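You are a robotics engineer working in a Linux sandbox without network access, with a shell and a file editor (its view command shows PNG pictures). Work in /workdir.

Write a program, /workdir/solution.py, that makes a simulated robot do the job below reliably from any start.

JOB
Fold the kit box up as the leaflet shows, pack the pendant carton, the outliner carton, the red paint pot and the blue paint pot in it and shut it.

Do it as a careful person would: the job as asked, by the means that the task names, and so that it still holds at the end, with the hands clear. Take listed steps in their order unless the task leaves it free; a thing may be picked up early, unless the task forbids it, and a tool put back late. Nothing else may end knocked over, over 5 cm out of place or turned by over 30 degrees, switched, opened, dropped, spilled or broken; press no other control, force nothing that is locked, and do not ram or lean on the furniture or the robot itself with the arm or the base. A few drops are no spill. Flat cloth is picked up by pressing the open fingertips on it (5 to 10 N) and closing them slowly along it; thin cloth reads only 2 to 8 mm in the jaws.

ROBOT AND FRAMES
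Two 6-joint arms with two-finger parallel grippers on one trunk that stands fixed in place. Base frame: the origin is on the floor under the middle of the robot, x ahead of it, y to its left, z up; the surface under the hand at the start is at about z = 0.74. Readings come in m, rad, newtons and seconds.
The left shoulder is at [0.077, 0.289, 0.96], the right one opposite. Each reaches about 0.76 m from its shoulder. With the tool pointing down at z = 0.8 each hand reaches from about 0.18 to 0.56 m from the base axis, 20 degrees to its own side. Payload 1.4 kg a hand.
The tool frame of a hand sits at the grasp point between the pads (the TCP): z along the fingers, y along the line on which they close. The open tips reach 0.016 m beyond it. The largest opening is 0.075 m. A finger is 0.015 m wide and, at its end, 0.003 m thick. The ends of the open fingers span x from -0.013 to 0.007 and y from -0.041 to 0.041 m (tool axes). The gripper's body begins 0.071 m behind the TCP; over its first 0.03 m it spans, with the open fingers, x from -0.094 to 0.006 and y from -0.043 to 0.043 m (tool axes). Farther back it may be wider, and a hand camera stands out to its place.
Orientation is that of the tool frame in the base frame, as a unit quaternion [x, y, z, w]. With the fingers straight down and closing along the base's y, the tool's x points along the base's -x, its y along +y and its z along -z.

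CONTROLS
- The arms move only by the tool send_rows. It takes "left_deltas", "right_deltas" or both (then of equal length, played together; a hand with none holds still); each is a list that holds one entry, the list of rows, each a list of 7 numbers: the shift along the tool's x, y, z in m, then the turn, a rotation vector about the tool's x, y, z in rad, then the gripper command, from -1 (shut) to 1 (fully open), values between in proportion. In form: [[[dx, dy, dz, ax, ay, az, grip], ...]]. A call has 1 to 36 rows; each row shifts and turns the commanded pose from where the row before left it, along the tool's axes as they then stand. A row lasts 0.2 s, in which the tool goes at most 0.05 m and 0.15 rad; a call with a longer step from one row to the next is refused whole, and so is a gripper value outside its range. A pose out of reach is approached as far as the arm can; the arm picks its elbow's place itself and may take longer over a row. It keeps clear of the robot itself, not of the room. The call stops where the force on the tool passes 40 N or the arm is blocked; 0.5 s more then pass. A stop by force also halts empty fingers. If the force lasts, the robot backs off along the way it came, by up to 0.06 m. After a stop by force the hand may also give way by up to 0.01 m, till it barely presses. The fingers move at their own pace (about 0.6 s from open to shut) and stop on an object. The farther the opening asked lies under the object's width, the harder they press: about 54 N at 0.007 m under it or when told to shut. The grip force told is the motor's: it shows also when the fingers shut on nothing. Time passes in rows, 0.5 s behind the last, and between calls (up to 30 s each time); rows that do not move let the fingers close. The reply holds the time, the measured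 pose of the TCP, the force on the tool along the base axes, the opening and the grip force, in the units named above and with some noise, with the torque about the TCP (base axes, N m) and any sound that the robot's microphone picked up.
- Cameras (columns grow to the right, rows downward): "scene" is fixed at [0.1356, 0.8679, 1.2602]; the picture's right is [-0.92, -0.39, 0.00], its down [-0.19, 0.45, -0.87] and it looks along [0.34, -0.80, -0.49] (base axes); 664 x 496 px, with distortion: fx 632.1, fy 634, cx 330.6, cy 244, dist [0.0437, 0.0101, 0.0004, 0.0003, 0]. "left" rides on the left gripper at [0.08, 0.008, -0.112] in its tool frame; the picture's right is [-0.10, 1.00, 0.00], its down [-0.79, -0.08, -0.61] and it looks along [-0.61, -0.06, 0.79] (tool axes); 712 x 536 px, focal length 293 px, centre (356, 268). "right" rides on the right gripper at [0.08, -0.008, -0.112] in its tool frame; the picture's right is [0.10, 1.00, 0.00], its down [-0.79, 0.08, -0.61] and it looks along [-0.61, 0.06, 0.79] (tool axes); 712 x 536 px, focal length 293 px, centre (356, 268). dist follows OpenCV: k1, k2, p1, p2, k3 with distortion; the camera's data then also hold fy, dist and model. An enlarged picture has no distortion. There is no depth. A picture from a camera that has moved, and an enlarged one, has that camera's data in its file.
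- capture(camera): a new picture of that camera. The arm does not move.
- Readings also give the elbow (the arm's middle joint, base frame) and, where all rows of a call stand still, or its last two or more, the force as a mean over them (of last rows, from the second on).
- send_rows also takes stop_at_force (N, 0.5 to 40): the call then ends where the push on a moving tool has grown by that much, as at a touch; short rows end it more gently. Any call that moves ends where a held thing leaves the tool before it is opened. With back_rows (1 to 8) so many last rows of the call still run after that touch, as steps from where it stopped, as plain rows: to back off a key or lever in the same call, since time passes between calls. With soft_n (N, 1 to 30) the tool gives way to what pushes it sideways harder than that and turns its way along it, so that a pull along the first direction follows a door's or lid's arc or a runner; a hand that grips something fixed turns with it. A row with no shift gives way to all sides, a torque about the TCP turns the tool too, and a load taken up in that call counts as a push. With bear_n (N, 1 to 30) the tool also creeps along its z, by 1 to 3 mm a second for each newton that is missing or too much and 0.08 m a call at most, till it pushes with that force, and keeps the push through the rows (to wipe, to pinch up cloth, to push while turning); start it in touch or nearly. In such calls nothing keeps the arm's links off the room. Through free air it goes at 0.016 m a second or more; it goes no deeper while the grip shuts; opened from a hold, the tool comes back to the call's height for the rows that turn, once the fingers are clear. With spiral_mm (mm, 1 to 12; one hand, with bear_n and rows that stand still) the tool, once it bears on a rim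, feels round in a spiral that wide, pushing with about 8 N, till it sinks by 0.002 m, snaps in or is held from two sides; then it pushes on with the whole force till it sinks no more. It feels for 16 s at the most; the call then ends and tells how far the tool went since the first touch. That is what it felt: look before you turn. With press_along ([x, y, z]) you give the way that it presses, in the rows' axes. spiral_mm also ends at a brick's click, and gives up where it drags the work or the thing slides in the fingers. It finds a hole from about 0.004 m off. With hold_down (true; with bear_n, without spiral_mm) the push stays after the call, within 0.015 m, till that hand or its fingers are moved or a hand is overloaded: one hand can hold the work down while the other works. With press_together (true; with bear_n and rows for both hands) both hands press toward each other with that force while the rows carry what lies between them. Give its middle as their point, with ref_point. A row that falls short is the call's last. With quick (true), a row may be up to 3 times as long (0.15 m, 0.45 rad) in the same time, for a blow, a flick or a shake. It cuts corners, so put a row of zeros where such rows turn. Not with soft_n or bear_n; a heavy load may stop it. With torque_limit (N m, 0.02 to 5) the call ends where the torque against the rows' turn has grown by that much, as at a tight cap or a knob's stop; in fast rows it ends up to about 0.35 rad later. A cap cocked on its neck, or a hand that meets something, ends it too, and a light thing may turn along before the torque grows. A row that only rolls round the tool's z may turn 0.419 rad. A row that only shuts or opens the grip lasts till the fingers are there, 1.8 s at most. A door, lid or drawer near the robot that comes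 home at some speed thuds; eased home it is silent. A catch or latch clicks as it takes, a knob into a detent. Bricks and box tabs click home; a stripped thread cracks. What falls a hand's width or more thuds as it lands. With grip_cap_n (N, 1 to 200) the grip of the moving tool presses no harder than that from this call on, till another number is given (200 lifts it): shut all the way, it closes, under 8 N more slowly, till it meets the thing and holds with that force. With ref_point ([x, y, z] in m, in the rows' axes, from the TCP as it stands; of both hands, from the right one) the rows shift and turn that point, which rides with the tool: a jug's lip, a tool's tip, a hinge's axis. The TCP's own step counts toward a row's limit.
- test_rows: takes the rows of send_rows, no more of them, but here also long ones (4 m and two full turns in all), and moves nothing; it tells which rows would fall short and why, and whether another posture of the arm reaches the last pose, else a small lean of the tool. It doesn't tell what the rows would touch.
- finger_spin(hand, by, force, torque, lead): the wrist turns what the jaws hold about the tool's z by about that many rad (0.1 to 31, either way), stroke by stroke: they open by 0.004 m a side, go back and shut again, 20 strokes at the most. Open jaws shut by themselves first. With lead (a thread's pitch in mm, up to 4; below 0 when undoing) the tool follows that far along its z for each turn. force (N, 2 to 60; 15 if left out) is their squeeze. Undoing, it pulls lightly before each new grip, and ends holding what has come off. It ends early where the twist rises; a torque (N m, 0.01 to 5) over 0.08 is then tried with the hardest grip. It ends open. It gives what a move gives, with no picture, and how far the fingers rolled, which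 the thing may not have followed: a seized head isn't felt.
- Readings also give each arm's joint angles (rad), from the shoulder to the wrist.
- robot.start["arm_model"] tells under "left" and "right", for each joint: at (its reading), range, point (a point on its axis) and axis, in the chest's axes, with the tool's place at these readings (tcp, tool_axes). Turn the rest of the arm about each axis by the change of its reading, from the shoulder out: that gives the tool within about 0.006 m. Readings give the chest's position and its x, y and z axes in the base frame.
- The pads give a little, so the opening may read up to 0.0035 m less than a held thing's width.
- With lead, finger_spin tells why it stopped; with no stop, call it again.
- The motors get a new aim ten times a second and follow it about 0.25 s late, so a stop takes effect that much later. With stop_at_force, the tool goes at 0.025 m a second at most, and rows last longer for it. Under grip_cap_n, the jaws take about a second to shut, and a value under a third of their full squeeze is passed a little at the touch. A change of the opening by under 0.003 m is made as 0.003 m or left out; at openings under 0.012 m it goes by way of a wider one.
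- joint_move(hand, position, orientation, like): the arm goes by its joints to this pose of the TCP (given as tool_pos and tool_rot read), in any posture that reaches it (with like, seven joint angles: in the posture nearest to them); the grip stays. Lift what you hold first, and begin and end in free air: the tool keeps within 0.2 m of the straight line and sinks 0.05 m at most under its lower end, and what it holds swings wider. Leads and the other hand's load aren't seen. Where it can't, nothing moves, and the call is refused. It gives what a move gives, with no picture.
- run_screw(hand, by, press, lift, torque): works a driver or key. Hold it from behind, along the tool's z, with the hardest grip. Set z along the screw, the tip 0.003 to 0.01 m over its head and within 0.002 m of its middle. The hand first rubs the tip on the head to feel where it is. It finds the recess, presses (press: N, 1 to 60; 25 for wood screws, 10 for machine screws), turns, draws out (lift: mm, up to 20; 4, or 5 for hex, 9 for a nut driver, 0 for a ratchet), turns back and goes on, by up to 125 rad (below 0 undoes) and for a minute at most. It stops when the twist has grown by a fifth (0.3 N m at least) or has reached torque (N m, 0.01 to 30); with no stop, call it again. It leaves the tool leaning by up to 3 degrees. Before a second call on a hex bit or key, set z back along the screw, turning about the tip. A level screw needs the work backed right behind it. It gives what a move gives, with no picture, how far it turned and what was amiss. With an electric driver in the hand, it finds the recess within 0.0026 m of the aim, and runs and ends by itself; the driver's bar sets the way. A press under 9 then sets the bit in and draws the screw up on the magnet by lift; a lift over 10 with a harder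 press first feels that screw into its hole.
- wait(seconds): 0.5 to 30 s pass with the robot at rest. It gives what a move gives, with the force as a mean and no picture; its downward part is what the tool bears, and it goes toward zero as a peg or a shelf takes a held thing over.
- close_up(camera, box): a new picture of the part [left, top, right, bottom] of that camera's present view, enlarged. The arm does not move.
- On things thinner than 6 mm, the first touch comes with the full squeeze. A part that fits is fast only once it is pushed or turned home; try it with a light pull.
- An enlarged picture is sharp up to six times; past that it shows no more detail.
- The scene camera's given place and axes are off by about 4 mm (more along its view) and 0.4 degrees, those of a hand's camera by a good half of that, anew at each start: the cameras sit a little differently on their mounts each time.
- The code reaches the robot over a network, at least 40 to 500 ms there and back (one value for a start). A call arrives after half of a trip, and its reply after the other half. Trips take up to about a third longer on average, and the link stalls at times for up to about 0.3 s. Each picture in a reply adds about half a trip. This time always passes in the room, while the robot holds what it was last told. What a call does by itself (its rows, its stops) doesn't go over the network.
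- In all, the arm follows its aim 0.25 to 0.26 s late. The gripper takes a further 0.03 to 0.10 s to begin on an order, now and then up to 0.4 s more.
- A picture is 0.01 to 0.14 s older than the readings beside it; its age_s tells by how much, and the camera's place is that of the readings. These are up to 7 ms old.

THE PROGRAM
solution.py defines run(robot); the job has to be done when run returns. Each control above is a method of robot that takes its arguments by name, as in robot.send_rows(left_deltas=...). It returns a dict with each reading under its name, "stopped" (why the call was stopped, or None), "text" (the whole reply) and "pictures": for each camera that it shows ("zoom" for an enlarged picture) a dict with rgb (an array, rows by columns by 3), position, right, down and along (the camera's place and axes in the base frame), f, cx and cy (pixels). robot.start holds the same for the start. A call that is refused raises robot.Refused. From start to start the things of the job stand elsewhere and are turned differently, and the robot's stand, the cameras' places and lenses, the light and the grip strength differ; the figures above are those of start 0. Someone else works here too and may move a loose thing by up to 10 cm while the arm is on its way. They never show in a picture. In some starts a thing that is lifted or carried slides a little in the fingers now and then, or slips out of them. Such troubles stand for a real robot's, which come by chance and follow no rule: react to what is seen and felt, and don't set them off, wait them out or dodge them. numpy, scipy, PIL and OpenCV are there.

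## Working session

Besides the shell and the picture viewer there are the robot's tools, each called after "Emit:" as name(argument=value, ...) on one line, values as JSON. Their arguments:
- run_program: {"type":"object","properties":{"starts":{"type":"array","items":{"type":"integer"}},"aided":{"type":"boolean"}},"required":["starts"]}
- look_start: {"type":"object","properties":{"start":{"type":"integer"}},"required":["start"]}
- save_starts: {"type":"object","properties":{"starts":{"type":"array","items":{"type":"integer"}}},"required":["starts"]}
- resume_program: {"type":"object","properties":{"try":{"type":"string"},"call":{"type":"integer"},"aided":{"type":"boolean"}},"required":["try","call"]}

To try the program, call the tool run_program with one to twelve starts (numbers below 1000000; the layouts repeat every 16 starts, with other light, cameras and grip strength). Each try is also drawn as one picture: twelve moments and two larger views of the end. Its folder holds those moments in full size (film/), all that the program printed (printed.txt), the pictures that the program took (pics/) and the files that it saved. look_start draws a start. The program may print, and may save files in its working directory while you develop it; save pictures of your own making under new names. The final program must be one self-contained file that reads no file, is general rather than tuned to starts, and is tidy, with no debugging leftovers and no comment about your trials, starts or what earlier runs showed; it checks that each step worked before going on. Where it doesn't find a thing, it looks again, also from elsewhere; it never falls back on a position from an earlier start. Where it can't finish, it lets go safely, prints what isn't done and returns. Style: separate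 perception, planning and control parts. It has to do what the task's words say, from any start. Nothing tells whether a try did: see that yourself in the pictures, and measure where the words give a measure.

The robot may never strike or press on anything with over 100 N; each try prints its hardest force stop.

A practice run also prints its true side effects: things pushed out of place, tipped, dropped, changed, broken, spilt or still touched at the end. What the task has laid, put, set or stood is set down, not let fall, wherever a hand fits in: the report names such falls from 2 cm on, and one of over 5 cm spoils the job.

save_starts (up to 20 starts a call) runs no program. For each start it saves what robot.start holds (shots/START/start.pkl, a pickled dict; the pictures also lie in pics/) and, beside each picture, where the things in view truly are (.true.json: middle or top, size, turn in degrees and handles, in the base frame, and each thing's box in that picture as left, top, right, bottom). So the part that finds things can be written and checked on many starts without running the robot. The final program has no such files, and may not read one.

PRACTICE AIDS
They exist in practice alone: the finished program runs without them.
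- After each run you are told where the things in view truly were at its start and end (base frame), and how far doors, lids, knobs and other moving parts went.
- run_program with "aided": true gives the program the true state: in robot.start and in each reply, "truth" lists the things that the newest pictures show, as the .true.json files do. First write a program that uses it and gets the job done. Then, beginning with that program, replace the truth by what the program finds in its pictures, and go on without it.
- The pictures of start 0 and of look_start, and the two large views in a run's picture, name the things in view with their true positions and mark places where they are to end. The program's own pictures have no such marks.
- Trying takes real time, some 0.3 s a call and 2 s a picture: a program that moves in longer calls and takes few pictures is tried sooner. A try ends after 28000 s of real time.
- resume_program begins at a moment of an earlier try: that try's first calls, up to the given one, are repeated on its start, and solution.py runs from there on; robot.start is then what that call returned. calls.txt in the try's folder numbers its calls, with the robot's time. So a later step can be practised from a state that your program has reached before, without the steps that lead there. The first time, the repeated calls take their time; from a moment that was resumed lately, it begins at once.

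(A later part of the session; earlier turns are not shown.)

```bash
cd /workdir; cat src/c_perception.py
```

```text
# ======================================================================================
# Perception
# ======================================================================================

BEAM_FRONT, BEAM_TOP = 168.0, 858.0  # the beam that carries the arms
COARSE = 4  # pixels to one pixel of a coarse picture


def hand_hulls(opening):
    """Sets of points in the tool frame whose hulls cover what the camera sees of its own hand."""
    def section(side, height, back, thickness):
        return block_points((6, back), (side * opening / 2, side * (opening / 2 + thickness)), (TIP[2] - height,))

    sections = (0, -7, 3), (25, -28, 6), (48, -52, 15), (74, -88, 25)
    wide = opening / 2 + 24
    return ([np.vstack([section(side, *a), section(side, *b)]) for side in (1, -1) for a, b in zip(sections, sections[1:])]
            + [block_points((-94, 6), (-wide, wide), (-57, -70)), block_points((-94, 6), (-45, 45), (-70, -92)),
               block_points((-75, -8), (-34, 34), (-90, -150))])


@dataclass
class Camera:
    eye: np.ndarray
    axes: np.ndarray
    focal: float
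    centre: np.ndarray

    def local(self, points):
        return (points - self.eye) @ self.axes

    def project(self, points):
        local = self.local(points)
        return local[..., :2] / np.maximum(local[..., 2:], 12.0) * self.focal + self.centre

    def onto_level(self, pixels, z):
        rays = np.column_stack([(pixels - self.centre) / self.focal, np.ones(len(pixels))]) @ self.axes.T
        return self.eye + rays * (z - self.eye[2]) / np.minimum(rays[:, 2:], -1e-3)

    def canvas(self, shrink=1):
        return np.zeros((round(2 * self.centre[1] / shrink), round(2 * self.centre[0] / shrink)), np.uint8)

    def cover(self, hulls, shrink=1):
        """Mask of the pixels that the hulls of sets of points cover."""
        mask = self.canvas(shrink)
        for points in hulls:
            if self.local(points)[:, 2].max() > 20:
                cv2.fillConvexPoly(mask, cv2.convexHull(np.int32(self.project(points) / shrink)), 1)
        return mask


def look_up(image, pixels, outside=0.0):
    """The image's values at pixels (an array of rows of them)."""
    if not pixels.size:
        return np.zeros(pixels.shape[:-1] + image.shape[2:])
    return cv2.remap(image, np.float32(pixels), None, cv2.INTER_LINEAR, borderValue=(outside,) * 3)


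def brownness(rgb):
    red, green, blue = np.moveaxis(rgb, -1, 0)
    return np.minimum(red - blue, 1.9 * (green - blue)) / (red + blue + 12)


def free_pixels(camera, hulls):
    return np.float32(1 - cv2.dilate(camera.cover(hulls), np.ones((17, 17), np.uint8)))


def hulls_of_arm(arm, q, opening):
    p, R = arm.true_pose(q)
    cube = block_points(*[(-0.9, 0.9)] * 3)
    return ([p + hull @ R.T for hull in hand_hulls(opening)]
            + [middle + radius * cube for middle, radius in zip(*arm.spheres(q, opening)) if radius > 11])


class View:
    """A picture of a hand's camera, and what its colours tell."""

    def __init__(self, arm, opening, picture, obstacles=()):
        R = camera_axes(picture) @ arm.lens_turn.T
        self.arm, self.opening, self.q = arm, opening, arm.joints(np.array(picture["position"]) * 1e3 - R @ arm.lens, R)
        p, R = arm.true_pose(self.q)
        own = [p + hull @ R.T for hull in hand_hulls(opening)]
        beam = block_points(np.linspace(-100, BEAM_FRONT - 8, 4), np.linspace(-430, 430, 12), (775, BEAM_TOP))
        self.free = free_pixels(self.camera(), [*own, beam, *obstacles])
        body = picture["rgb"][-110:-10, 290:420].mean((0, 1))  # the hand's body has no colour
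        self.rgb = cv2.GaussianBlur(np.float32(picture["rgb"] * (body.mean() / body)), (0, 0), 0.7)
        self.light = np.log(self.rgb.min(-1) + 8)
        self.light -= np.median(self.light[self.free > 0])

    @cached_property
    def shows(self):
        """For some kinds of surface, an image that is 1 where they show and -1 elsewhere."""
        red, green, blue = np.moveaxis(self.rgb, -1, 0)
        brown = brownness(cv2.GaussianBlur(self.rgb, (0, 0), 1.5))
        kinds = {"card": (brown - 0.15) / 0.07,
                 "table": (np.maximum(-brown, brown - 0.11) - 0.04) / 0.04,
                 "red": ((red - np.maximum(green, blue)) / (red + 10) - 0.45) / 0.15,
                 "blue": ((blue - red) / (blue + 10) - 0.46) / 0.12,
                 "green": ((green - np.maximum(red, blue)) / (green + 30) - 0.18) / 0.2}
        return {kind: np.clip(image, -1, 1) * self.free for kind, image in kinds.items()} | {"light": self.light}

    @cached_property
    def flutes(self):
        red = self.rgb[..., 0]
        filled = cv2.morphologyEx(red, cv2.MORPH_CLOSE, np.ones((13, 13), np.uint8))
        return cv2.GaussianBlur(np.maximum((filled - red) / (filled + 10) - 0.12, 0), (0, 0), 1.2) * self.free

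    @cached_property
    def near_flutes(self):
        return cv2.dilate(cv2.GaussianBlur(self.flutes, (0, 0), 1.5), np.ones((5, 5), np.uint8))

    @cached_property
    def coarse_card(self):
        return cv2.resize(self.shows["card"], None, fx=1 / COARSE, fy=1 / COARSE, interpolation=cv2.INTER_AREA)

    def camera(self, errors=None):
        return Camera(*self.arm.camera_pose(self.q, errors), self.arm.focal, self.arm.centre)


# --- The box's edges as a camera sees them ---------------------------------------------

class Rims:
    """Points along the outlines of all panels, in the flat blank."""

    STEP = 4.0

    def __init__(self):
        rows = []
        for index, panel in enumerate(PANELS.values()):
            corners = np.array(panel.outline, float)
            for a, b in zip(corners, np.roll(corners, -1, 0)):
                count, along = max(int(np.linalg.norm(b - a) / self.STEP), 1), unit(b - a)
                rows += [(*a + (b - a) * k / count, along[1], -along[0], index, k > 0) for k in range(count)]
        rows = np.array(rows)
        self.points, self.outward, self.panel, self.straight = rows[:, :2], rows[:, 2:4], np.int32(rows[:, 4]), rows[:, 5] > 0
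        beyond = self.points + self.outward
        cut = ~np.any([inside_polygon(panel.outline, beyond) for panel in PANELS.values()], 0)
        self.fluted = cut & self.straight & (np.abs(self.outward[:, 0]) > 0.8)  # these cuts show the dark flutes
        self.starts = np.flatnonzero(np.diff(self.panel)) + 1
        self.low, self.high = (np.array([end(panel.outline, 0) for panel in PANELS.values()]) for end in (np.min, np.max))
        self.hangs_on = np.array([[name in family(crease) for crease in CREASES] for name in PANELS])[self.panel]

    def of(self, names):
        return self.hangs_on[:, [CREASES.index(name) for name in names]].any(1)


RIMS = Rims()


class Outline:
    """The rims of a box in a camera's picture."""

    def __init__(self, box, camera):
        self.box, self.camera = box, camera
        self.turns, self.shifts = (np.array(each) for each in zip(*box.frames().values()))
        R = self.turns[RIMS.panel]
        self.middle = apply(R[..., :2], RIMS.points) + self.shifts[RIMS.panel]
        self.outward, self.normal = apply(R[..., :2], RIMS.outward), R[..., 2]
        self.toward = unit(camera.eye - self.middle)
        self.facing = (self.toward * self.outward).sum(1)

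    def mask(self, shrink):
        mask = self.camera.canvas(shrink)
        for face in (CARD / 2, -CARD / 2):
            pixels = np.clip(self.camera.project(self.middle + face * self.normal), -9e3, 9e3)
            for polygon in np.split(np.int32(((pixels + 0.5) / shrink - 0.5) * 16), RIMS.starts):
                cv2.fillPoly(mask, [polygon], 1, shift=4)
        return mask

    def marks(self, points, chosen):
        """For chosen points: index, place, pixel, outward normal in the picture, pixels a mm along the rim."""
        index = np.flatnonzero(chosen & (self.camera.local(points)[:, 2] > 40))
        points, project = points[index], self.camera.project
        pixels = project(points)
        along = project(points + np.cross(self.normal[index], self.outward[index])) - pixels
        normals = unit(along[:, ::-1] * (1, -1) + 1e-9)
        normals *= np.sign(((pixels - project(self.middle[index] - 3 * self.outward[index])) * normals).sum(1))[:, None]
        return index, points, pixels, normals, along

    def borders(self):
        """Marks on the rims that border on the background."""
        side = -np.sign((self.toward * self.normal).sum(1) * self.facing)
        marks = self.marks(self.middle + CARD / 2 * side[:, None] * self.normal, RIMS.straight)
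        beyond = (marks[2][:, None] + vec(4, 8)[:, None] * marks[3][:, None] - 0.5) / 2
        clear = look_up(np.float32(self.mask(2)), beyond, 1.0).max(1) < 0.5
        return [each[clear] for each in marks]

    def flutes(self):
        """Marks on the fluted cuts that show."""
        marks = self.marks(self.middle, RIMS.fluted & (self.facing > 0.3))
        point = (marks[1][None] + 0.6 * self.outward[marks[0]] - self.shifts[:, None]) @ self.turns
        eye = (self.camera.eye - self.shifts)[:, None] @ self.turns
        crossed = point[..., 2] * eye[..., 2] < 0
        hit = (point + (eye - point) * (point[..., 2] / np.where(crossed, point[..., 2] - eye[..., 2], 1))[..., None])[..., :2]
        blocked = crossed & (hit > RIMS.low[:, None] - 1).all(-1) & (hit < RIMS.high[:, None] + 1).all(-1)
        blocked[RIMS.panel[marks[0]], np.arange(len(marks[0]))] = False
        return [each[~blocked.any(0)] for each in marks]


def sweep_across(image, pixels, normals, along, offsets):
    """The image's values across rims, each averaged over a flute's period along its rim."""
    across = pixels[:, None] + offsets[:, None] * normals[:, None]
    return np.mean([look_up(image, across + step * along[:, None]) for step in (-2.8, -0.9, 0.9, 2.8)], 0)


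def strongest(strength, offsets, radius):
    """For each row, the offset of the peak and its height. Near peaks are preferred."""
    rows = np.arange(len(strength))[:, None]
    peak = np.argmax(strength * np.exp(-0.5 * (offsets / radius) ** 2), 1)[:, None]
    near = np.clip(peak + np.arange(-3, 4), 0, len(offsets) - 1)
    weights = np.maximum(strength[rows, near] - 0.5 * strength[rows, peak], 0) + 1e-9
    return (offsets[near] * weights).sum(1) / weights.sum(1), strength[rows, peak][:, 0]


def find_borders(view, marks, radius):
    """How far along their normals the card ends; nan where it doesn't."""
    offsets = np.arange(-radius - 3, radius + 3.1, 0.5)
    brown = brownness(sweep_across(view.rgb, *marks[2:], offsets))
    free = sweep_across(view.free, *marks[2:], offsets) > 0.99
    fall = (brown[:, :-6] - brown[:, 6:]) * ((brown[:, :-6] > 0.14) & (brown[:, 6:] < 0.17) & free[:, :-6] & free[:, 6:])
    offset, strength = strongest(fall, offsets[3:-3], radius)
    return np.where(strength > 0.1, offset, np.nan)


def find_flutes(view, marks, radius):
    offsets = np.arange(-radius, radius + 0.1, 0.5)
    offset, strength = strongest(sweep_across(view.flutes, *marks[2:], offsets), offsets, radius)
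    return np.where(strength > 0.05, offset, np.nan)


def in_sight(free, marks):
    seen = look_up(free, marks[2][:, None] + vec(-1, 1)[:, None] * marks[3][:, None]).min(1) > 0.99
    return [each[seen] for each in marks]


def agreement(view, box, camera):
    """How well a box explains a picture, roughly in mm^2."""
    outline = Outline(box, camera)
    pixel = COARSE * np.linalg.norm(camera.eye - box.origin) / camera.focal
    marks = in_sight(view.free, outline.flutes())
    dark = look_up(view.near_flutes, marks[2][None])[0]
    return (outline.mask(COARSE) * view.coarse_card).sum() * pixel ** 2 + 30 * np.clip((dark - 0.04) / 0.04, -1, 1).sum()


def find_fingertips(view):
    """Pairs of a point of the tool and its pixel, for those open fingertips that stand out clearly."""
    camera, (p, R) = view.camera(), view.arm.true_pose(view.q)
    light, found = np.log(view.rgb.mean(-1) + 8), []
    shifts = np.stack(np.meshgrid(*[np.arange(-14, 14.1, 0.25)] * 2), -1)
    for side in (1, -1) if view.opening > 30 else ():
        def pixel(thickness, height, x=6.0):
            return camera.project(p + R @ (TIP + vec(x, side * (view.opening / 2 + thickness), -height)))

        def contrast(marks, outward):
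            return np.mean([np.minimum(look_up(light, mark + shifts + outward) - look_up(light, mark + shifts - outward), 0.9)
                            for mark in marks], 0)

        across = unit(pixel(1, 0) - pixel(0, 0))
        heights = (3, 5, 7, 9, 11)
        edges = np.array([contrast([pixel(0, 0, x) for x in (3, 1, -1, -3, -5)], -across),
                          contrast([pixel(3 + 0.12 * height, height) for height in heights], across),
                          contrast([pixel(thickness, 0) for thickness in (1, 1.5, 2)], vec(0, -1))])
        best = np.argmax(np.maximum(edges, 0).prod(0))
        if edges.reshape(3, -1)[:, best].min() > 0.15:
            found.append((TIP + vec(6, side * (view.opening / 2 + 1.5), 0), pixel(1.5, 0) + shifts.reshape(-1, 2)[best]))
    return found


class Tracker:
    """Kalman filter over the box's place, the angles of its creases and the errors of both arms."""

    PLACE, ANGLES = np.arange(3), 3 + np.arange(len(CREASES))
    ERRORS = {name: 3 + len(CREASES) + i * len(Arm.ERROR_SPREAD) + np.arange(len(Arm.ERROR_SPREAD)) for i, name in enumerate(HANDS)}
    ENOUGH = 0.6  # share of the outline that a picture has to confirm
    RADII = 45, 32, 24, 16, 10, 8, 6, 5, 4, 3  # pixels within which edges are sought

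    def __init__(self, arms):
        self.arms = arms
        spread = np.r_[np.ones(3), np.full(len(CREASES), 0.2), Arm.ERROR_SPREAD, Arm.ERROR_SPREAD]
        self.state, self.covariance = np.zeros(len(spread)), np.diag(spread ** 2)
        for name, arm in arms.items():  # the readings are about right in front of each shoulder
            place = vec(350, -300, 850) * arm.mirror
            q = arm.joints(place, DOWN)
            slopes = np.zeros((3, len(spread)))
            slopes[:, self.ERRORS[name]] = self.camera_slopes(lambda errors: arm.true_pose(q, errors), arm.errors)[:3]
            self.adopt(*self.solve(self.state, slopes, place - 3 * Z - arm.true_pose(q)[0], 1 / vec(3, 3, 8) ** 2))

    def adopt(self, state, covariance):
        self.state, self.covariance = state, covariance
        for name, arm in self.arms.items():
            arm.errors = state[self.ERRORS[name]]

    def box(self, state=None):
        state = self.state if state is None else state
        return Box(turn(Z, state[2]), vec(*state[:2], TABLE), dict(zip(["base"] + CREASES, [0.0, *state[self.ANGLES]])))

    def angles(self, names):
        return self.ANGLES[[CREASES.index(name) for name in names]]

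    def reset(self, index, values, spread):
        state, covariance = self.state.copy(), self.covariance.copy()
        covariance[index], covariance[:, index] = 0, 0
        state[index], covariance[index, index] = values, np.square(spread)
        self.adopt(state, covariance)

    def forget_posture(self, hand):
        self.reset(self.ERRORS[hand][Arm.LOCAL], 0, Arm.ERROR_SPREAD[Arm.LOCAL])

    def expect(self, box, shift=8.0, swivel=3.0):
        """The box has been handled, and should now be like this."""
        angles = np.array([box.angles[name] for name in CREASES])
        self.reset(self.PLACE, (*box.origin[:2], box.yaw), (shift, shift, swivel))
        fixed = np.isin(CREASES, list(LATCHED)) & box.latched
        self.reset(self.ANGLES, angles, np.where(fixed, 0.4, np.interp(angles, (4, 20), (0.4, max(swivel, 3.0)))))

    @staticmethod
    def camera_slopes(pose, errors):
        """How a pose shifts and turns with each of the arm's errors."""
        p, R = pose(errors + np.vstack([np.zeros(len(errors)), np.diag(Arm.ERROR_SPREAD * 1e-3)]))
        return (np.column_stack([p[1:] - p[0], log_rot(R[1:] @ R[0].T)]) / (Arm.ERROR_SPREAD[:, None] * 1e-3)).T

    def solve(self, state, slopes, misses, weights):
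        """The state and its covariance after measurements that miss their values at this state."""
        inverse = np.linalg.inv(self.covariance)
        covariance = np.linalg.inv(inverse + slopes.T @ (slopes * weights[:, None]))
        return state + covariance @ (slopes.T @ (weights * misses) + inverse @ (self.state - state)), covariance

    def slopes(self, outline, marks, hand, camera_slopes):
        """How the marks move along their normals with each part of the state, and how far they may be off."""
        index, points, _, normals, _ = marks
        camera, box = outline.camera, outline.box
        local = camera.local(points)
        scale = camera.focal / local[:, 2]
        pull = np.column_stack([normals, -(normals * local[:, :2]).sum(1) / local[:, 2]]) * scale[:, None] @ camera.axes.T
        moment = np.cross(points, pull)
        pivots, axes = box.hinges()
        slopes = np.zeros((len(index), len(self.state)))
        slopes[:, :2] = pull[:, :2]
        slopes[:, 2] = np.radians(moment[:, 2] - np.cross(box.origin, pull)[:, 2])
        slopes[:, self.ANGLES] = np.radians(moment @ axes.T - pull @ np.cross(axes, pivots).T) * RIMS.hangs_on[index]
        slopes[:, self.ERRORS[hand]] = -np.column_stack([pull, moment - np.cross(camera.eye, pull)]) @ camera_slopes
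        return slopes, 0.8 + 0.7 * scale

    def fit(self, view, state, radii, ignored=()):
        """Fits the state to a picture, searching ever closer. Also tells for each mark on the outline if it was met."""
        hand, covariance = view.arm.name, self.covariance
        for radius in radii:
            errors = state[self.ERRORS[hand]]
            outline = Outline(self.box(state), view.camera(errors))
            camera_slopes = self.camera_slopes(lambda e: view.arm.camera_pose(view.q, e), errors)
            parts = []
            for marks, find, doubt in ((outline.borders(), find_borders, 1.0), (outline.flutes(), find_flutes, 2.5)):
                marks = in_sight(view.free, [each[~RIMS.of(ignored)[marks[0]]] for each in marks])
                if len(marks[0]) and (find is find_borders or radius <= 8):
                    slopes, noise = self.slopes(outline, marks, hand, camera_slopes)
                    parts.append((slopes, doubt * noise, find(view, marks, radius), np.full(len(noise), find is find_borders)))
            if not parts:
                return state, covariance, np.zeros(0, bool)
            slopes, noise, misses, border = (np.concatenate(each) for each in zip(*parts))
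            found, misses, better = ~np.isnan(misses), np.nan_to_num(misses), state
            for width in (1.0, 0.5, 0.25, 0.25):
                left = misses - slopes @ (better - state)
                weights = found / (1 + (left / (width * radius + 0.5)) ** 2) ** 2 / (noise * max(radius / 4, 1)) ** 2
                better, covariance = self.solve(state, slopes, misses, weights)
            state = better
        return state, covariance, (found & (np.abs(left) < noise))[border]

    def see_fingertips(self, views):
        """Tells where the camera sits on the hand, from views with fully open jaws."""
        arm, sightings = views[0].arm, [each for view in views for each in find_fingertips(view)]
        for side in (1, -1):
            points, pixels = (np.array([each[i] for each in sightings if each[0][1] * side > 0]) for i in (0, 1))
            agreeing = [np.linalg.norm(pixels - pixel, axis=1) < 1.5 for pixel in pixels]
            if max(map(sum, agreeing), default=0) < 2:
                continue
            chosen = max(agreeing, key=sum)
            errors = arm.errors + np.vstack([0 * arm.errors, np.diag(Arm.ERROR_SPREAD * 1e-3)])
            seen = np.array([Camera(*arm.lens_pose(each), arm.focal, arm.centre).project(points[chosen].mean(0)) for each in errors])
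            slopes = np.zeros((2, len(self.state)))
            slopes[:, self.ERRORS[arm.name]] = (seen[1:] - seen[0]).T / (Arm.ERROR_SPREAD * 1e-3)
            self.adopt(*self.solve(self.state, slopes, pixels[chosen].mean(0) - seen[0], np.full(2, 3.0)))

    def scan(self, views, loose):
        """Sets creases that may have any angle to those that explain the pictures best."""
        fitted = []
        for view in views:
            self.forget_posture(view.arm.name)
            state = self.fit(view, self.state, self.RADII[:-3], loose)[0]
            fitted.append((view, self.box(state), view.camera(state[self.ERRORS[view.arm.name]])))
        angles = {name: self.box().angles[name] for name in loose}

        def worth(name, angle):
            return (sum(agreement(view, box.folded(angles | {name: angle}), camera) for view, box, camera in fitted)
                    - 5 * min(abs(angle - self.box().angles[name]), 35))

        for name in (*loose, *loose[-2::-1]):
            angles[name] = max(np.r_[angles[name], 0:97:6], key=partial(worth, name))
        self.reset(self.angles(loose), list(angles.values()), 7.0)

    def see(self, view, radius=24):
        """Takes a picture in, if the box can be fitted to it. Gives the share of the box's outline that was met,
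        or None if too little of it is in sight."""
        self.forget_posture(view.arm.name)
        state, covariance, met = self.fit(view, self.state, [each for each in self.RADII if each <= radius])
        share = met.mean() if len(met) >= 40 else None
        if share and share >= self.ENOUGH:
            self.adopt(state, covariance)
        return share

    def foresee(self, hand, q, free, wanted):
        """How unsure the wanted parts of the state would be after a picture from these joint angles."""
        arm = self.arms[hand]
        outline = Outline(self.box(), Camera(*arm.camera_pose(q), arm.focal, arm.centre))
        camera_slopes = self.camera_slopes(lambda errors: arm.camera_pose(q, errors), arm.errors)
        information = np.linalg.inv(self.covariance)
        for marks, doubt in ((outline.borders(), 1.0), (outline.flutes(), 4.0)):
            slopes, noise = self.slopes(outline, in_sight(free, marks), hand, camera_slopes)
            information += slopes.T @ (slopes / (doubt * noise[:, None]) ** 2)
        return np.linalg.slogdet(np.linalg.inv(information)[np.ix_(wanted, wanted)])[1]


# --- Finding things in maps of the table -----------------------------------------------

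class Survey:
    """Maps of level planes, made of some views."""

    def __init__(self, views, middle=(450, 0), half=(550, 800), cell=5.0):
        self.views, self.cell = views, cell
        self.grid = np.stack(np.meshgrid(*(m + np.arange(-h, h, cell) for m, h in zip(middle, half)), indexing="ij"), -1)

    def points(self, z):
        return np.dstack([self.grid, np.full(self.grid.shape[:2], z)])

    def map(self, kind, z):
        """The mean of what the views show at each cell; near views count more."""
        points, total, weight = self.points(z), 0.0, 1e-6
        for view in self.views:
            camera = view.camera()
            pixels, local = camera.project(points), camera.local(points)
            seen = (look_up(view.free, pixels) > 0.99) * (local[..., 2] > 40) * (400 / np.linalg.norm(local, axis=-1)) ** 3
            total, weight = total + seen * look_up(view.shows[kind], pixels), weight + seen
        return np.float32(total / weight)

    def match(self, parts, yaws, allowed=True):
        """The origin and yaw at which a pattern scores best, and its score. A part of the pattern is a map and
        points (x, y); it scores the map's mean over them."""
        reach = int(max(np.linalg.norm(points[:, :2], axis=1).max() for _, points in parts) / self.cell) + 2
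        best = (-np.inf, None, 0.0)
        for yaw in yaws:
            total = np.where(allowed, 0.0, -9.0)
            for image, points in parts:
                pattern = np.zeros((2 * reach + 1,) * 2, np.float32)
                cells = np.int32(np.round(points[:, :2] @ turn(Z, yaw)[:2, :2].T / self.cell)) + reach
                np.add.at(pattern, tuple(cells.T), 1 / len(points))
                total = total + cv2.filter2D(image, -1, pattern, borderType=cv2.BORDER_CONSTANT)
            if total.max() > best[0]:
                best = (total.max(), vec(*self.grid.reshape(-1, 2)[total.argmax()], TABLE), yaw)
        return best[1], best[2], best[0]


def patch(x0, x1, y0, y1, step=4.0):
    return block_points(np.arange(x0 + step / 2, x1, step), np.arange(y0 + step / 2, y1, step), (0,))


def find_table(views):
    survey = Survey(views)
    top = survey.map("table", TABLE)
    inside = np.vstack([patch(0, 25, 0, 900), patch(0, 400, 0, 25)])
    outside = np.vstack([patch(-25, 0, -25, 900), patch(0, 400, -25, 0)])
    origin, yaw, score = survey.match([(top, inside), (-top, outside)], np.arange(-70, 71, 2))
    return Table(origin, yaw) if score > 0.5 else None


def find_leaflet(views, table):
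    survey, half = Survey(views), Leaflet.WIDTH / 2
    top = survey.map("table", TABLE)
    ends = np.vstack([patch(-10, 10, y, y + 25) for y in (half + 5, -half - 30)])
    parts = [(-top, patch(0, 15, -half, half)), (top, patch(-15, 0, -half, half)), (top / 2, ends)]
    origin, yaw, score = survey.match(parts, table.yaw + np.arange(-50, 51, 2), table.support(survey.points(TABLE)) > 150)
    return Leaflet(origin, yaw) if score > 1.0 else None


def locate_box(views, box):
    """Searches the whole table for a box that is folded like this one."""
    survey, points = Survey(views), box.moved(0, 0, 0).cloud()
    levels = 25 * np.round((points[:, 2] - TABLE) / 25)
    parts = [(survey.map("card", TABLE + level) * np.float32(np.mean(levels == level)), points[levels == level])
             for level in set(levels)]
    origin, yaw, score = survey.match(parts, np.arange(-180, 180, 4))
    return box.moved(*origin[:2], yaw) if score > 0.25 else None


def item_pattern(survey, item, z, band):
    """The rim of the label or lid of an item that stands at height z, inside and outside."""
    (length, width, height), grid = item.size, patch(-60, 60, -60, 60, survey.cell / 2)
    if item.label:
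        shift = (width - item.label) / 2 * bool(item.colour)
        beyond = (np.abs(grid[:, :2] - (0, shift)) - (length / 2, item.label / 2)).max(1)
        image = survey.map("light", z + height)
    else:
        beyond = np.linalg.norm(grid, axis=1) - length / 2
        image = survey.map(item.colour, z + height - 3) / 2
    parts = [(image, grid[(beyond < 0) & (beyond > -band)]), (-image, grid[(beyond > 0) & (beyond < band)])]
    if item.label and item.colour:
        stripe = patch(-length / 2, length / 2, -width / 2, width / 2 - item.label, survey.cell / 2)
        parts.append((survey.map(item.colour, z + height) * 0.3, stripe))
    return parts


def measure_item(view, item, doubt=15):
    """The item's exact place, if the view shows it about where it is thought to be."""
    survey = Survey([view], item.origin[:2], (doubt + 56,) * 2, 1.0)
    near = np.linalg.norm(survey.grid - item.origin[:2], axis=-1) < doubt
    yaws = item.yaw + np.arange(-16, 17, 2) if item.label else [0]
    origin, yaw, score = survey.match(item_pattern(survey, item, item.origin[2], 3), yaws, near)
    return replace(item, origin=vec(*origin[:2], item.origin[2]), yaw=yaw) if score > 0.4 else None


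def find_item(views, item, possible):
    """Searches the places that are possible."""
    survey = Survey(views, (430, 0), (350, 600), 3.0)
    yaws = range(-180, 180, 10) if item.label else [0]
    origin, yaw, score = survey.match(item_pattern(survey, item, TABLE, 7), yaws, possible(survey.points(TABLE)))
    return replace(item, origin=origin, yaw=yaw) if score > 0.3 else None
```

```bash
cd /workdir; cat dev/aid.py; cat t/fb2.py; cat t/s1.py
```

```text
# ---- development harness ----
import pickle,time,traceback
np.set_printoptions(precision=1,suppress=True,linewidth=200)
NAMES={'right side':'side+','left side':'side-','right front ear':'front ear+','left front ear':'front ear-','right back ear':'back ear+','left back ear':'back ear-','front wall':'front','wall top':'top','inner wall':'inner','back wall':'back','lid':'lid','right lid wing':'wing+','left lid wing':'wing-','lid flap':'flap'}
SHORT=lambda n:''.join(w[0] for w in n.rstrip('+-').split())+n[-1] if n[-1] in '+-' else n
_print=print
def print(*a,**k):
    if SIM: return _print(*a,**k)
    with open('log.txt','a') as f: _print(*a,file=f)
KEEP=True;VERB=set();WATCH=[];UNTIL=None;SIM=False;NOW=['']
I=lambda v:np.round(v).astype(int)
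class Spy:
    "counts calls, keeps truth, pictures and the state for resuming"
    def __init__(s,robot,start=None):
        s.r=robot;s.start=start or robot.start;s.Refused=getattr(robot,'Refused',RuntimeError);s.n=0;s.time=0;s.things={};s.ang={};s.shots=[];s.marks={};s.rig=None;s.eat(robot.start);s.log=[];s.k=0
    def eat(s,r):
        s.fresh={}
        for t in r.get('truth',[]):
            s.things[t['name']]=t
            if 'now' in t: s.fresh[NAMES[t['name'][8:]]]=t['now']
        s.ang.update(s.fresh)
    def __getattr__(s,k):
        def f(**kw):
            r=getattr(s.r,k)(**kw);s.n+=1;s.time=r.get('time_s',0) or s.time
            if r.get('heard'): print('SOUND',s.n,r['heard'])
            if r.get('stopped'): print('STOP',s.n,r['stopped'][:90])
            if k in('capture','close_up'):
                s.eat(r);pic=dict(list(r['pictures'].values())[0]);pic['rgb']=cv2.imencode('.png',pic['rgb'])[1] if KEEP and k=='capture' and pic['rgb'] is not None else None
                s.shots.append(dict(n=s.n,cam=kw['camera'],pic=pic,truth=r.get('truth'),ang=dict(s.ang),fresh=dict(s.fresh),q={h:x.q for h,x in s.rig.hands.items()},ws={h:x.opening for h,x in s.rig.hands.items()},step=NOW[0]))
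            return r
        return f
    def box(s):
        t=s.things['kit box'];return Box(turn(Z,t['yaw']),vec(t['centre'][0]*1e3,t['centre'][1]*1e3,740),{**dict.fromkeys(PANELS,0.),**s.ang})
    def mark(s,name):
        g=s.rig;s.marks[name]=dict(n=s.n,task=name,order=s.order,ang=dict(s.ang),things=dict(s.things),room=pickle.dumps(plain(g.room)),tracker=(g.tracker.state,g.tracker.covariance),clicks=g.link.clicks,readings={k:v for k,v in g.link.readings.items() if k[:4] in('left','righ')},hands={h:{k:v for k,v in vars(x).items() if k not in('link','arm')} for h,x in g.hands.items()})
    def save(s): pickle.dump(dict(shots=s.shots,marks=s.marks,log=s.log,start={**s.start,'pictures':{c:{k:v for k,v in p.items() if k!='rgb'} for c,p in s.start['pictures'].items()}}),open('data.pkl','wb'))
def plain(o):
    if hasattr(o,'__dataclass_fields__'): return ('@',type(o).__name__,{k:plain(v) for k,v in vars(o).items()})
    if isinstance(o,dict): return {k:plain(v) for k,v in o.items()}
    return o
def unplain(o):
    if isinstance(o,tuple) and len(o)==3 and isinstance(o[0],str) and o[0]=='@': return globals()[o[1]](**{k:unplain(v) for k,v in o[2].items()})
    if isinstance(o,dict): return {k:unplain(v) for k,v in o.items()}
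    return o
def restore(job,S):
    rig=job.rig;SPY.n=S['n'];SPY.ang=S['ang'];SPY.things=S['things'];vars(rig.room).update(vars(unplain(pickle.loads(S['room']))));rig.tracker.adopt(*S['tracker']);rig.link.clicks=S['clicks']
    for h,d in S['hands'].items(): vars(rig.hands[h]).update(d)
def run(robot):
    global SPY
    S=globals().get('STATE');SPY=Spy(robot,S and S['start']);job=Job(SPY);SPY.rig=job.rig;t0=time.time()
    try:
        if S: restore(job,S);job.rig.link.readings.update(S['readings']);job.rig.link.readings.update(robot.start)
        else: job.take_stock();print('table',I(job.room.table.origin[:2]),job.room.table.yaw,*[n[:3]+str(I(i.origin[:2])) for n,i in job.room.items.items()])
        tasks=job.tasks();SPY.order=[w for w,_ in tasks]
        if S: tasks.sort(key=lambda t:S['order'].index(t[0]) if t[0] in S['order'] else SPY.order.index(t[0]));tasks=tasks[[w for w,_ in tasks].index(S['task']):];SPY.order=S['order']
        for what,action in tasks:
            SPY.mark(what);NOW[0]=what;print(f'== {what} (call {SPY.n}, t {SPY.time:.0f}, real {time.time()-t0:.0f})')
            if UNTIL and UNTIL in what: break
            action()
        else: print('DONE')
    except Trouble as e: print('TROUBLE',e)
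    except Exception: print(traceback.format_exc())
    try:
        job.rig.withdraw()
        for h in job.rig.hands.values(): job.rig.park(h)
    except Exception as e: print('parking',e)
    print('end call',SPY.n,'t %.0f'%SPY.time)
    if not SIM: SPY.save()
def zoom(P,half=130):
    cam=SPY.start['pictures']['scene'];d=np.array(P)/1e3-cam['position'];z=d@np.array(cam['along'])
    u=cam['f']*(d@np.array(cam['right']))/z+cam['cx'];v=cam['f']*(d@np.array(cam['down']))/z+cam['cy'];r=half/1e3*cam['f']/z
    u=np.clip(u,r,664-r);v=np.clip(v,r*.75,496-r*.75)
    SPY.close_up(camera='scene',box=[float(x) for x in(u-r,v-r*.747,u+r,v+r*.747)])
def hook(owner,name,before=None,after=None):
    g=globals();orig=g[name] if owner is None else getattr(owner,name)
    def f(*a,**k):
        if before: before(*a,**k)
        r=orig(*a,**k)
        if after: after(r,*a,**k)
        return r
    g.__setitem__(name,f) if owner is None else setattr(owner,name,f)
def desc(R):
    z=-R[:,2];L=exp_rot(np.cross(Z,z)/max(np.linalg.norm(np.cross(Z,z)),1e-9)*np.arccos(np.clip(z[2],-1,1)));Y0=L.T@R@DOWN.T
    return '(%.0f %.0f,%.0f)'%(np.degrees(np.arctan2(Y0[1,0],Y0[0,0])),*np.degrees(np.arcsin(z[:2])))
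verb=lambda:any(v in NOW[0] for v in VERB)
def angles(B,names): return ' '.join(f"{SHORT(n)}={B.angles[n]:.0f}"+(f"/{SPY.fresh[n]:.0f}" if n in SPY.fresh else f"/({SPY.ang[n]:.0f})" if n in SPY.ang else '') for n in names)
SHARES=[]
def _see0(T,view,radius=24): SPY.shots[-1].setdefault('see',[]).append(dict(before=(T.state,T.covariance),radius=radius)) if SPY.shots else 0
def _scan(T,views,loose): SPY.shots[-1].setdefault('scan',[]).append(dict(before=(T.state,T.covariance),n=len(views),loose=loose)) if SPY.shots else 0
hook(Tracker,'scan',_scan)
def _see1(r,T,view,*a,**k): SHARES.append('-' if r is None else '%.0f'%(r*100))
hook(Tracker,'see',_see0,_see1)
def _insp(r,rig,box,creases=()):
    B=rig.room.box;e=B.origin[:2]-SPY.box().origin[:2] if 'kit box' in SPY.things and SPY.fresh else ''
    print('  box',I(B.origin[:2]),I(B.yaw),I(e) if len(e) else '',angles(B,[n for n in CREASES if n in creases or abs(B.angles[n]-SPY.fresh.get(n,B.angles[n]))>5]),'|',*SHARES[-14:]);SHARES.clear()
hook(Rig,'inspect',None,_insp)
hook(Rig,'sight',None,lambda r,*a,**k:SHARES.append(SHARES.pop()+'[%.0f]'%np.linalg.norm(r)) if SHARES else 0)
def _lev(lv,*a): l=lv.lever;print('  lever',l.hand,I(lv.rig.room.box.local(l.foot)[:2]),l.side,l.lean,l.most,'%.2f'%l.score)
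hook(Levering,'arrive',_lev)
TR=[]
def _land(lv,roll,inset): n=lv.lever.fold.name;TR[:]=['    %s i%.0f:'%(angles(lv.rig.room.box,[n]).split('=')[1],inset)]
hook(Levering,'land',lambda *a:(PROBE.clear(),_land(*a)))
hook(Levering,'press',None,lambda r,lv,*a,**k:TR.append('%.0f/%.0f/%.0f'%(lv.hand.opening,lv.hand.squeeze,np.linalg.norm(lv.hand.link.readings[lv.hand.name+'_contact_force']))))
def _pr(r,lv,roll,*a,**k):
    if not PROBE: return
    h=lv.hand;t=lv.lever.tip(h.opening);TR[-1]='%.1f'%(h.where(t*(1,-1,1))[2]-h.where(t)[2]-h.opening*sind(roll))
PROBE=[]
hook(Levering,'press',None,_pr);hook(Levering,'probe',lambda *a:PROBE.append(1),lambda r,*a:(PROBE.clear(),TR.append('r%.1f'%r)))
hook(Levering,'bite',None,lambda r,lv,*a:TR.append('b%.0f/%.0f'%(lv.hand.opening,lv.hand.squeeze)))
hook(Levering,'leave',lambda *a:print(*TR))
hook(Rig,'withdraw',lambda *a:print('    withdraw',*TR) if TR else 0);hook(Levering,'leave',None,lambda *a:TR.clear())
def true_tool(rig,h,names=()):
    "tool pose in the box frame, from a picture"
    T=rig.tracker;keep=T.state,T.covariance;v=rig.view(h);B=T.box().folded({n:SPY.fresh[n] for n in names if n in SPY.fresh});T.expect(B,5,2)
    T.reset(T.ERRORS[h.name][Arm.LOCAL],GIVE*-h.arm.torques(h.q,h.force,h.tip),.02);st,_,met=T.fit(v,T.state,(24,16,10,6,4,3));p,R=h.arm.true_pose(v.q,st[T.ERRORS[h.name]]);B=T.box(st);T.adopt(*keep)
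    return B.local(p),B.R.T@R,B,met.mean() if len(met) else 0
def _press(r,lv,roll,*a,**k):
    if not verb(): return
    h=lv.hand;l=lv.lever;names=[n for n in CREASES if n in NOW[0]];p,R,B,m=true_tool(lv.rig,h,names);w=h.opening;out=lv.rig.room.box.R.T@l.out
    a,b=p+R@l.tip(w),p+R@(l.tip(w)*(1,-1,1));f=lv.rig.room.box.local(l.fold.foot(lv.rig.room.box,l.place,0));Rr=h.arm.true_pose(h.q-GIVE*h.arm.torques(h.q,h.force,h.tip))[1]
    print(f'    r{roll:.0f} read {np.degrees(np.arcsin(-l.side*Rr[2,1])):.1f} true {np.degrees(np.arcsin(-l.side*R[2,1])):.1f} w{w:.1f} f{h.squeeze:.1f} anchor out {(a-f)@out:.1f} z {a[2]:.1f} free out {(b-f)@out:.1f} z {b[2]:.1f} slid {(B.origin-lv.rig.room.box.origin)@l.out:.0f} F',I(h.link.readings[h.name+'_contact_force']),'%.0f%%'%(100*m),*['%.0f'%SPY.fresh.get(n,-99) for n in names])
hook(Levering,'press',None,_press)
def _push(pu,*a): p=pu.plan;print('  push',p.hand,'%.2f'%p.score,desc(p.path[1].R),desc(p.path[len(p.path)//2].R),*(['hold',I(pu.box.local(p.holder.p)[:2]),desc(p.holder.R)] if p.holder else []))
hook(Pushing,'hold_down',_push);hook(Pushing,'stop_with',_push)
def _step(r,pu,goal):
    if not verb(): return
    h=pu.hand;B=pu.box;zoom(h.where()-10*Z,120);W=WATCH or [n for n in CREASES if SPY.fresh.get(n,0)>3]
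    print('   ',I(B.local(goal.p)),'e',I(B.local(h.where())-B.local(goal.p+pu.shift)),'F',I(h.pushing()@B.R),'sl',I((pu.slid()@B.R)[:2]),I(B.local(SPY.box().origin)[:2]),' '.join(f"{SHORT(n)}={SPY.fresh[n]:.0f}" for n in W if n in SPY.fresh))
hook(Pushing,'step',None,_step)
hook(None,'slide_box',lambda rig,p:print('  slide',p.hand,'%.2f'%p.score,I(rig.room.box.local(p.path[1].p)),'by',I(p.path[-2].p-p.path[1].p)[:2]))
def _car(c): p=c.plan;print('  carry',p.item.name[:4],p.hand,'%.2f'%p.score,I(p.item.origin[:2]),desc(p.goal(p.item).R),'->',I(p.target.origin),desc(p.goal(p.target).R))
hook(Carrying,'run',_car)
def _item(r,view,item,*a):
    t=SPY.things.get(item.name);print('    seen',r and (I(r.origin-item.origin)[:2],I(r.yaw-item.yaw)),'w%.1f'%view.opening,*(['true',I(np.array(t['centre'])*1e3-item.origin-item.size[2]/2*Z),t['tilt']] if t else []))
hook(None,'measure_item',None,_item)
def _sq(r,la,cap):
    if not verb(): return
    h,o=la.hand,la.holder;B=la.box;zoom(B.at(0,-78,40),110);F=lambda x:I(-np.array(x.link.readings[x.name+'_contact_force'])@B.R)
    print('    cap',cap,'w%.1f S%.0f'%(h.opening,h.squeeze),'pin',I(B.local(h.where())),F(h),'oth',np.round(B.local(o.where()),1),I(o.force[2]),I(o.pushing()@B.R),F(o),'lag',I(np.linalg.norm(o.arm.pose(o.command)[0]-o.arm.pose(o.q)[0])),'box',I(B.local(SPY.box().origin)[:2]),' '.join(f"{SHORT(n)}={SPY.fresh[n]:.0f}" for n in('front','top','inner','side+','side-') if n in SPY.fresh))
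hook(Latching,'squeeze',None,_sq);hook(Latching,'pinch',None,lambda r,la:_sq(r,la,'pinched'))
hook(Latching,'press_home',lambda la:print('    press',desc(la.press.R)))
import re,glob,sys
rows=[]
for f in sorted(glob.glob(f'/workdir/runs/{sys.argv[1]}*/log.txt')):
    s=f.split('start')[1].split('/')[0];step='';box='';L=open(f).read().split('\n')
    for i,l in enumerate(L):
        if l.startswith('=='): step=l.split('(')[0].split()[-1]
        if l.startswith('  box'): box=re.search(r'\[(.*?)\] (-?\d+)',l).group(0)
        if l.startswith('  lever'): lev=l.split('lever')[1]
        m=re.search(r' r(-?[\d.]+) (b.*)',l)
        if m:
            nxt=next((x for x in L[i+1:] if re.match(r'\s+(withdraw\s+)?-?\d+/|  box',x)),'')
            a=re.search(r'^\s+(?:withdraw\s+)?-?\d+/\(?(-?\d+)',nxt) or re.search(r'(?:s[+-]|w[+-]|inner|flap)=-?\d+/\(?(-?\d+)\)? \|',nxt)
            rows.append((step,s,re.sub(r'\s+',' ',box),re.sub(r'\s+',' ',lev)[:-5],m[1],m[2],a and a[1]))
for r in sorted(rows,key=lambda r:(r[0],r[3].split(']')[1])): print(*r)
import sys;sys.path.insert(0,'/workdir')
from sim import *
from multiprocessing import Pool
G=load();globals().update({k:v for k,v in G.items() if k[0]!='_' and k not in('load','run')})
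st=pickle.load(open('/workdir/shots/9/start.pkl','rb'));A={h:Arm(h,st) for h in HANDS}
def box(x,y,yaw,ang): return Box(turn(Z,yaw),vec(x,y,740)).folded(ang)
def f(c):
    name,x,y,yaw=c
    return plan_ear(A,Room(box(x,y,yaw,{'side+':78,'side-':78,'inner':46})),name).score
def desc(R):
    z=-R[:,2];L=exp_rot(np.cross(Z,z)/max(np.linalg.norm(np.cross(Z,z)),1e-9)*np.arccos(np.clip(z[2],-1,1)));Y0=L.T@R@DOWN.T
    return '(%.0f %.0f,%.0f)'%(np.degrees(np.arctan2(Y0[1,0],Y0[0,0])),*np.degrees(np.arcsin(z[:2])))
if __name__=='__main__':
  for x in (360,400):
    for name in('front ear-','front ear+','back ear-','back ear+'):
        t=time.time();B=box(x,37,0,{'side+':78,'side-':78,'inner':46});p=plan_ear(A,Room(B),name)
        print(x,name,p.hand,'%.2f'%p.score,'%.1fs'%(time.time()-t),*[desc(g.R) for g in p.path],'hold',B.local(p.holder.p),desc(p.holder.R))
def why(arm,room,path,ignore=(),others=None):
    out=[]
    for g in path:
        q=arm.true_joints(g.p-g.R@g.tip,g.R);mg=np.nan_to_num(np.minimum(q-arm.limits[0],arm.limits[1]-q),nan=-9)
        if mg.min()<.1: out.append('far' if mg.min()<-8 else 'q%d:%.2f'%(mg.argmin()+1,mg.min()));continue
        m,r=arm.spheres(q,g.grip or 0);m=m[FINGER_ENDS:];r=r[FINGER_ENDS:]
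        c={'table':m[:,2]-740,'side':SIDE_LIMIT-abs(m[:,1]),'beam':np.maximum(m[:,0]-BEAM_FRONT,m[:,2]-BEAM_TOP)+10}
        if room.box is not None: c|={n:room.box.distance(m,[k for k in PANELS if k!=n]) for n in PANELS if n not in ignore}
        if others is not None: c['other']=sphere_distance(m,others)
        k=min(c,key=lambda k:(c[k]-r).min());v=(c[k]-r).min();out.append('.' if v>10 else '%s#%d:%.0f'%(k,(c[k]-r).argmin()+FINGER_ENDS,v))
    return ' '.join(out)
def spy_paths():
    orig=G['plan_push']
    def pp(arms,room,paths,costs,places,ignore,*a):
        for h in HANDS:
            for p in paths[1::2]+paths[2::5]: print(h[0],desc(p[0].R),why(arms[h],room,p,ignore)[:200])
        return orig(arms,room,paths,costs,places,ignore,*a)
    G['plan_push']=pp
def room_of(B,corner=(200,-550),yaw=0): return Room(B,table=Table(vec(*corner,740),yaw))
def marked(run,task):
    "arms and room at a mark of a real run"
    D=pickle.load(open(f'/workdir/runs/{run}/data.pkl','rb'));S=[v for k,v in D['marks'].items() if task in k][0]
    def un(o):
        if isinstance(o,tuple) and len(o)==3 and isinstance(o[0],str) and o[0]=='@': return G[o[1]](**{k:un(v) for k,v in o[2].items()})
        return {k:un(v) for k,v in o.items()} if isinstance(o,dict) else o
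    arms={h:Arm(h,D['start']) for h in HANDS};T=Tracker(arms);T.adopt(*S['tracker'])
    return arms,un(pickle.loads(S['room'])),D
```

```bash
cd /workdir; python3 t/fb2.py 05[45] | grep -v '^side' | cut -c1-110 | awk '{print}' | head -120
```

```text
flap 0 [369 20] -12  left [-15 263] -1 -12 36 -0.8 b64/12 64/10/21 56/7/27 19
flap 1 [368 15] -13  left [-15 263] -1 -12 36 -1.2 b65/8 64/13/21 58/8/25 24
flap 11 [372 15] 0  left [-15 263] -1 -12 36 -1.9 b62/13 61/10/21 56/8/25 22
flap 3 [369 11] -15  left [-15 263] -1 -12 36 -1.2 b62/14 62/10/22 53/7/25 18
flap 4 [370 13] 0  left [-15 263] -1 -12 36 -1.3 b63/13 62/10/22 54/6/24 18
flap 6 [371 14] -13  left [-15 263] -1 -12 36 -2.0 b61/12 61/9/21 46/7/21 18
flap 9 [371 15] -11  left [-15 263] -1 -12 36 -2.0 b62/13 61/10/20 56/8/26 23
flap 8 [374 -15] 180  right [ 15 263] 1 12 36 -2.7 b60/12 59/8/21 52/7/23 17
inner 8 [370 -37] -180  left [ 12 -130] -1 -12 36 -2.6 b51/11 51/9/26 48/11/28 13
inner 10 [372 65] 13  right [ 0 -130] 1 12 30 -3.2 b52/13 52/12/25 51/8/27 14
inner 0 [371 39] 0  right [ -12 -130] 1 12 36 -3.1 b53/13 53/12/24 52/7/25 12
inner 1 [375 38] 0  right [ -12 -130] 1 12 36 -2.0 b54/14 53/13/26 52/8/28 11
inner 15 [366 30] 13  right [ -12 -130] 1 12 36 -1.7 b52/15 52/13/27 51/8/27 12
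inner 2 [369 36] 0  right [ -12 -130] 1 12 36 -2.5 b54/14 54/13/23 53/8/26 11
inner 3 [375 35] 0  right [ -12 -130] 1 12 36 -2.9 b53/12 53/11/25 52/15/27 13
inner 4 [369 42] -1  right [ -12 -130] 1 12 36 -3.1 b50/8 50/7/26 49/8/27 14
inner 6 [421 53] 31  right [ -12 -130] 1 12 36 -2.0 b53/13 53/11/20 52/7/24 10
inner 11 [374 34] 11  right [ -12 -130] 1 12 42 -2.6 b53/12 52/11/26 51/13/26 12
inner 9 [377 37] 0  right [ -12 -130] 1 12 42 -2.4 b53/13 52/11/27 52/8/26 11
wing+ 10 [389 14] 24  left [ 45 215] -1 -4 36 -2.1 b64/13 63/9/21 48/0/18 17
wing+ 1 [376 -7] 11  left [ 45 215] -1 0 30 -3.5 b56/14 56/10/21 52/7/19 17
wing+ 0 [372 121] 25  left [ 45 215] -1 12 30 -1.7 b62/12 61/10/22 45/0/19 0
wing+ 0 [375 123] 25  left [ 45 215] -1 12 30 -2.6 b66/12 65/8/22 47/0/16 18
wing+ 10 [372 68] 13  left [ 45 215] -1 12 30 -1.9 b65/8 48/0/22 0
wing+ 10 [373 69] 12  left [ 45 215] -1 12 30 -2.5 b62/13 46/0/20 0
wing+ 1 [371 17] 12  left [ 45 215] -1 12 36 -2.1 b63/13 46/0/21 None
wing+ 1 [373 16] 12  left [ 45 215] -1 12 36 -2.0 b64/9 46/0/21 None
wing+ 11 [380 129] 25  left [ 45 215] -1 12 36 -2.1 b61/14 61/10/20 50/0/16 17
wing+ 15 [372 20] 12  left [ 45 215] -1 12 36 -2.1 b62/11 47/0/20 0
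wing+ 15 [375 18] 12  left [ 45 215] -1 12 36 -2.1 b62/7 60/11/21 47/0/18 15
wing+ 2 [374 14] 12  left [ 45 215] -1 12 36 -2.1 b62/13 46/0/21 0
wing+ 2 [374 15] 12  left [ 45 215] -1 12 36 -2.4 b63/13 56/0/22 0
wing+ 2 [373 -12] 13  left [ 45 215] -1 12 36 -2.6 b62/14 45/0/23 0
wing+ 2 [372 -12] 12  left [ 45 230] -1 12 36 -2.7 b64/13 47/0/23 0
wing+ 3 [374 16] 12  left [ 45 215] -1 12 36 -1.8 b63/12 62/9/20 44/0/20 0
wing+ 3 [376 15] 12  left [ 45 215] -1 12 36 -2.1 b63/12 60/0/21 0
wing+ 3 [373 -11] 12  left [ 45 230] -1 12 36 -2.1 b66/12 65/9/21 52/0/19 17
wing+ 4 [372 15] 12  left [ 45 230] -1 12 36 -2.1 b64/12 63/9/22 45/0/16 16
wing+ 6 [375 13] 12  left [ 45 215] -1 12 36 -2.0 b60/12 60/10/21 50/0/19 15
wing+ 9 [374 15] 12  left [ 45 215] -1 12 36 -2.0 b62/9 61/13/22 55/7/21 22
wing+ 1 [374 15] 12  left [ 45 230] -1 4 30 -2.2 b62/12 46/0/20 None
wing+ 1 [370 -6] 12  left [ 45 245] -1 4 30 -1.9 b62/11 62/8/20 45/0/18 None
wing+ 1 [375 15] 11  left [ 45 230] -1 8 30 -2.0 b63/14 47/0/20 None
wing+ 1 [374 -6] 11  left [ 45 230] -1 8 30 -1.9 b62/12 61/10/22 43/0/22 None
wing+ 10 [374 39] 12  left [ 45 215] -1 8 30 -2.9 b60/10 46/0/22 0
wing+ 11 [376 127] 25  left [ 45 215] -1 8 30 -2.9 b63/14 46/0/20 0
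wing+ 2 [373 -12] 12  left [ 45 230] -1 8 30 -2.5 b61/15 44/0/22 0
wing+ 2 [373 -12] 12  left [ 45 215] -1 8 30 -1.9 b62/14 58/0/21 0
wing+ 2 [374 -12] 11  left [ 45 230] -1 8 30 -2.0 b65/7 48/0/22 0
wing+ 2 [376 -11] 11  left [ 45 230] -1 8 30 -2.2 b64/14 48/0/21 0
wing+ 3 [377 15] 11  left [ 45 215] -1 8 30 -2.2 b64/9 47/0/21 0
wing+ 1 [372 -6] 12  left [ 45 215] -1 8 36 -2.0 b63/10 47/0/21 None
wing+ 8 [367 -17] -169  right [ 45 230] 1 0 36 -3.3 b64/13 63/8/24 47/5/22 20
wing- 9 [373 14] -11  left [-45 215] -1 0 36 -2.8 b67/12 66/15/25 59/8/24 26
wing- 10 [371 38] 1  left [-45 215] 1 -12 36 -2.3 b63/11 62/8/25 53/6/23 19
wing- 8 [368 -14] 167  right [-45 215] 1 -12 36 -2.5 b65/9 49/0/21 0
wing- 8 [370 -13] 168  right [-45 215] 1 -12 36 -2.5 b63/13 49/0/21 0
wing- 8 [370 -13] 168  right [-45 215] 1 -12 36 -2.4 b64/10 62/13/21 51/0/16 16
wing- 4 [371 14] 0  left [-45 215] 1 -4 36 -1.8 b61/14 60/11/27 51/6/25 18
wing- 0 [370 21] -12  left [-45 230] 1 0 30 -2.0 b64/14 63/10/29 57/7/27 20
wing- 1 [369 15] -12  left [-45 230] 1 0 30 -1.8 b66/10 66/14/25 59/8/25 25
wing- 11 [374 16] 1  left [-45 245] 1 0 36 -2.3 b64/13 63/9/29 57/10/25 24
wing- 3 [370 15] -12  left [-45 245] 1 0 36 -2.8 b64/13 63/9/27 53/7/24 19
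wing- 6 [371 18] -11  left [-45 230] 1 0 36 -3.6 b59/15 58/11/27 44/0/22 18
```

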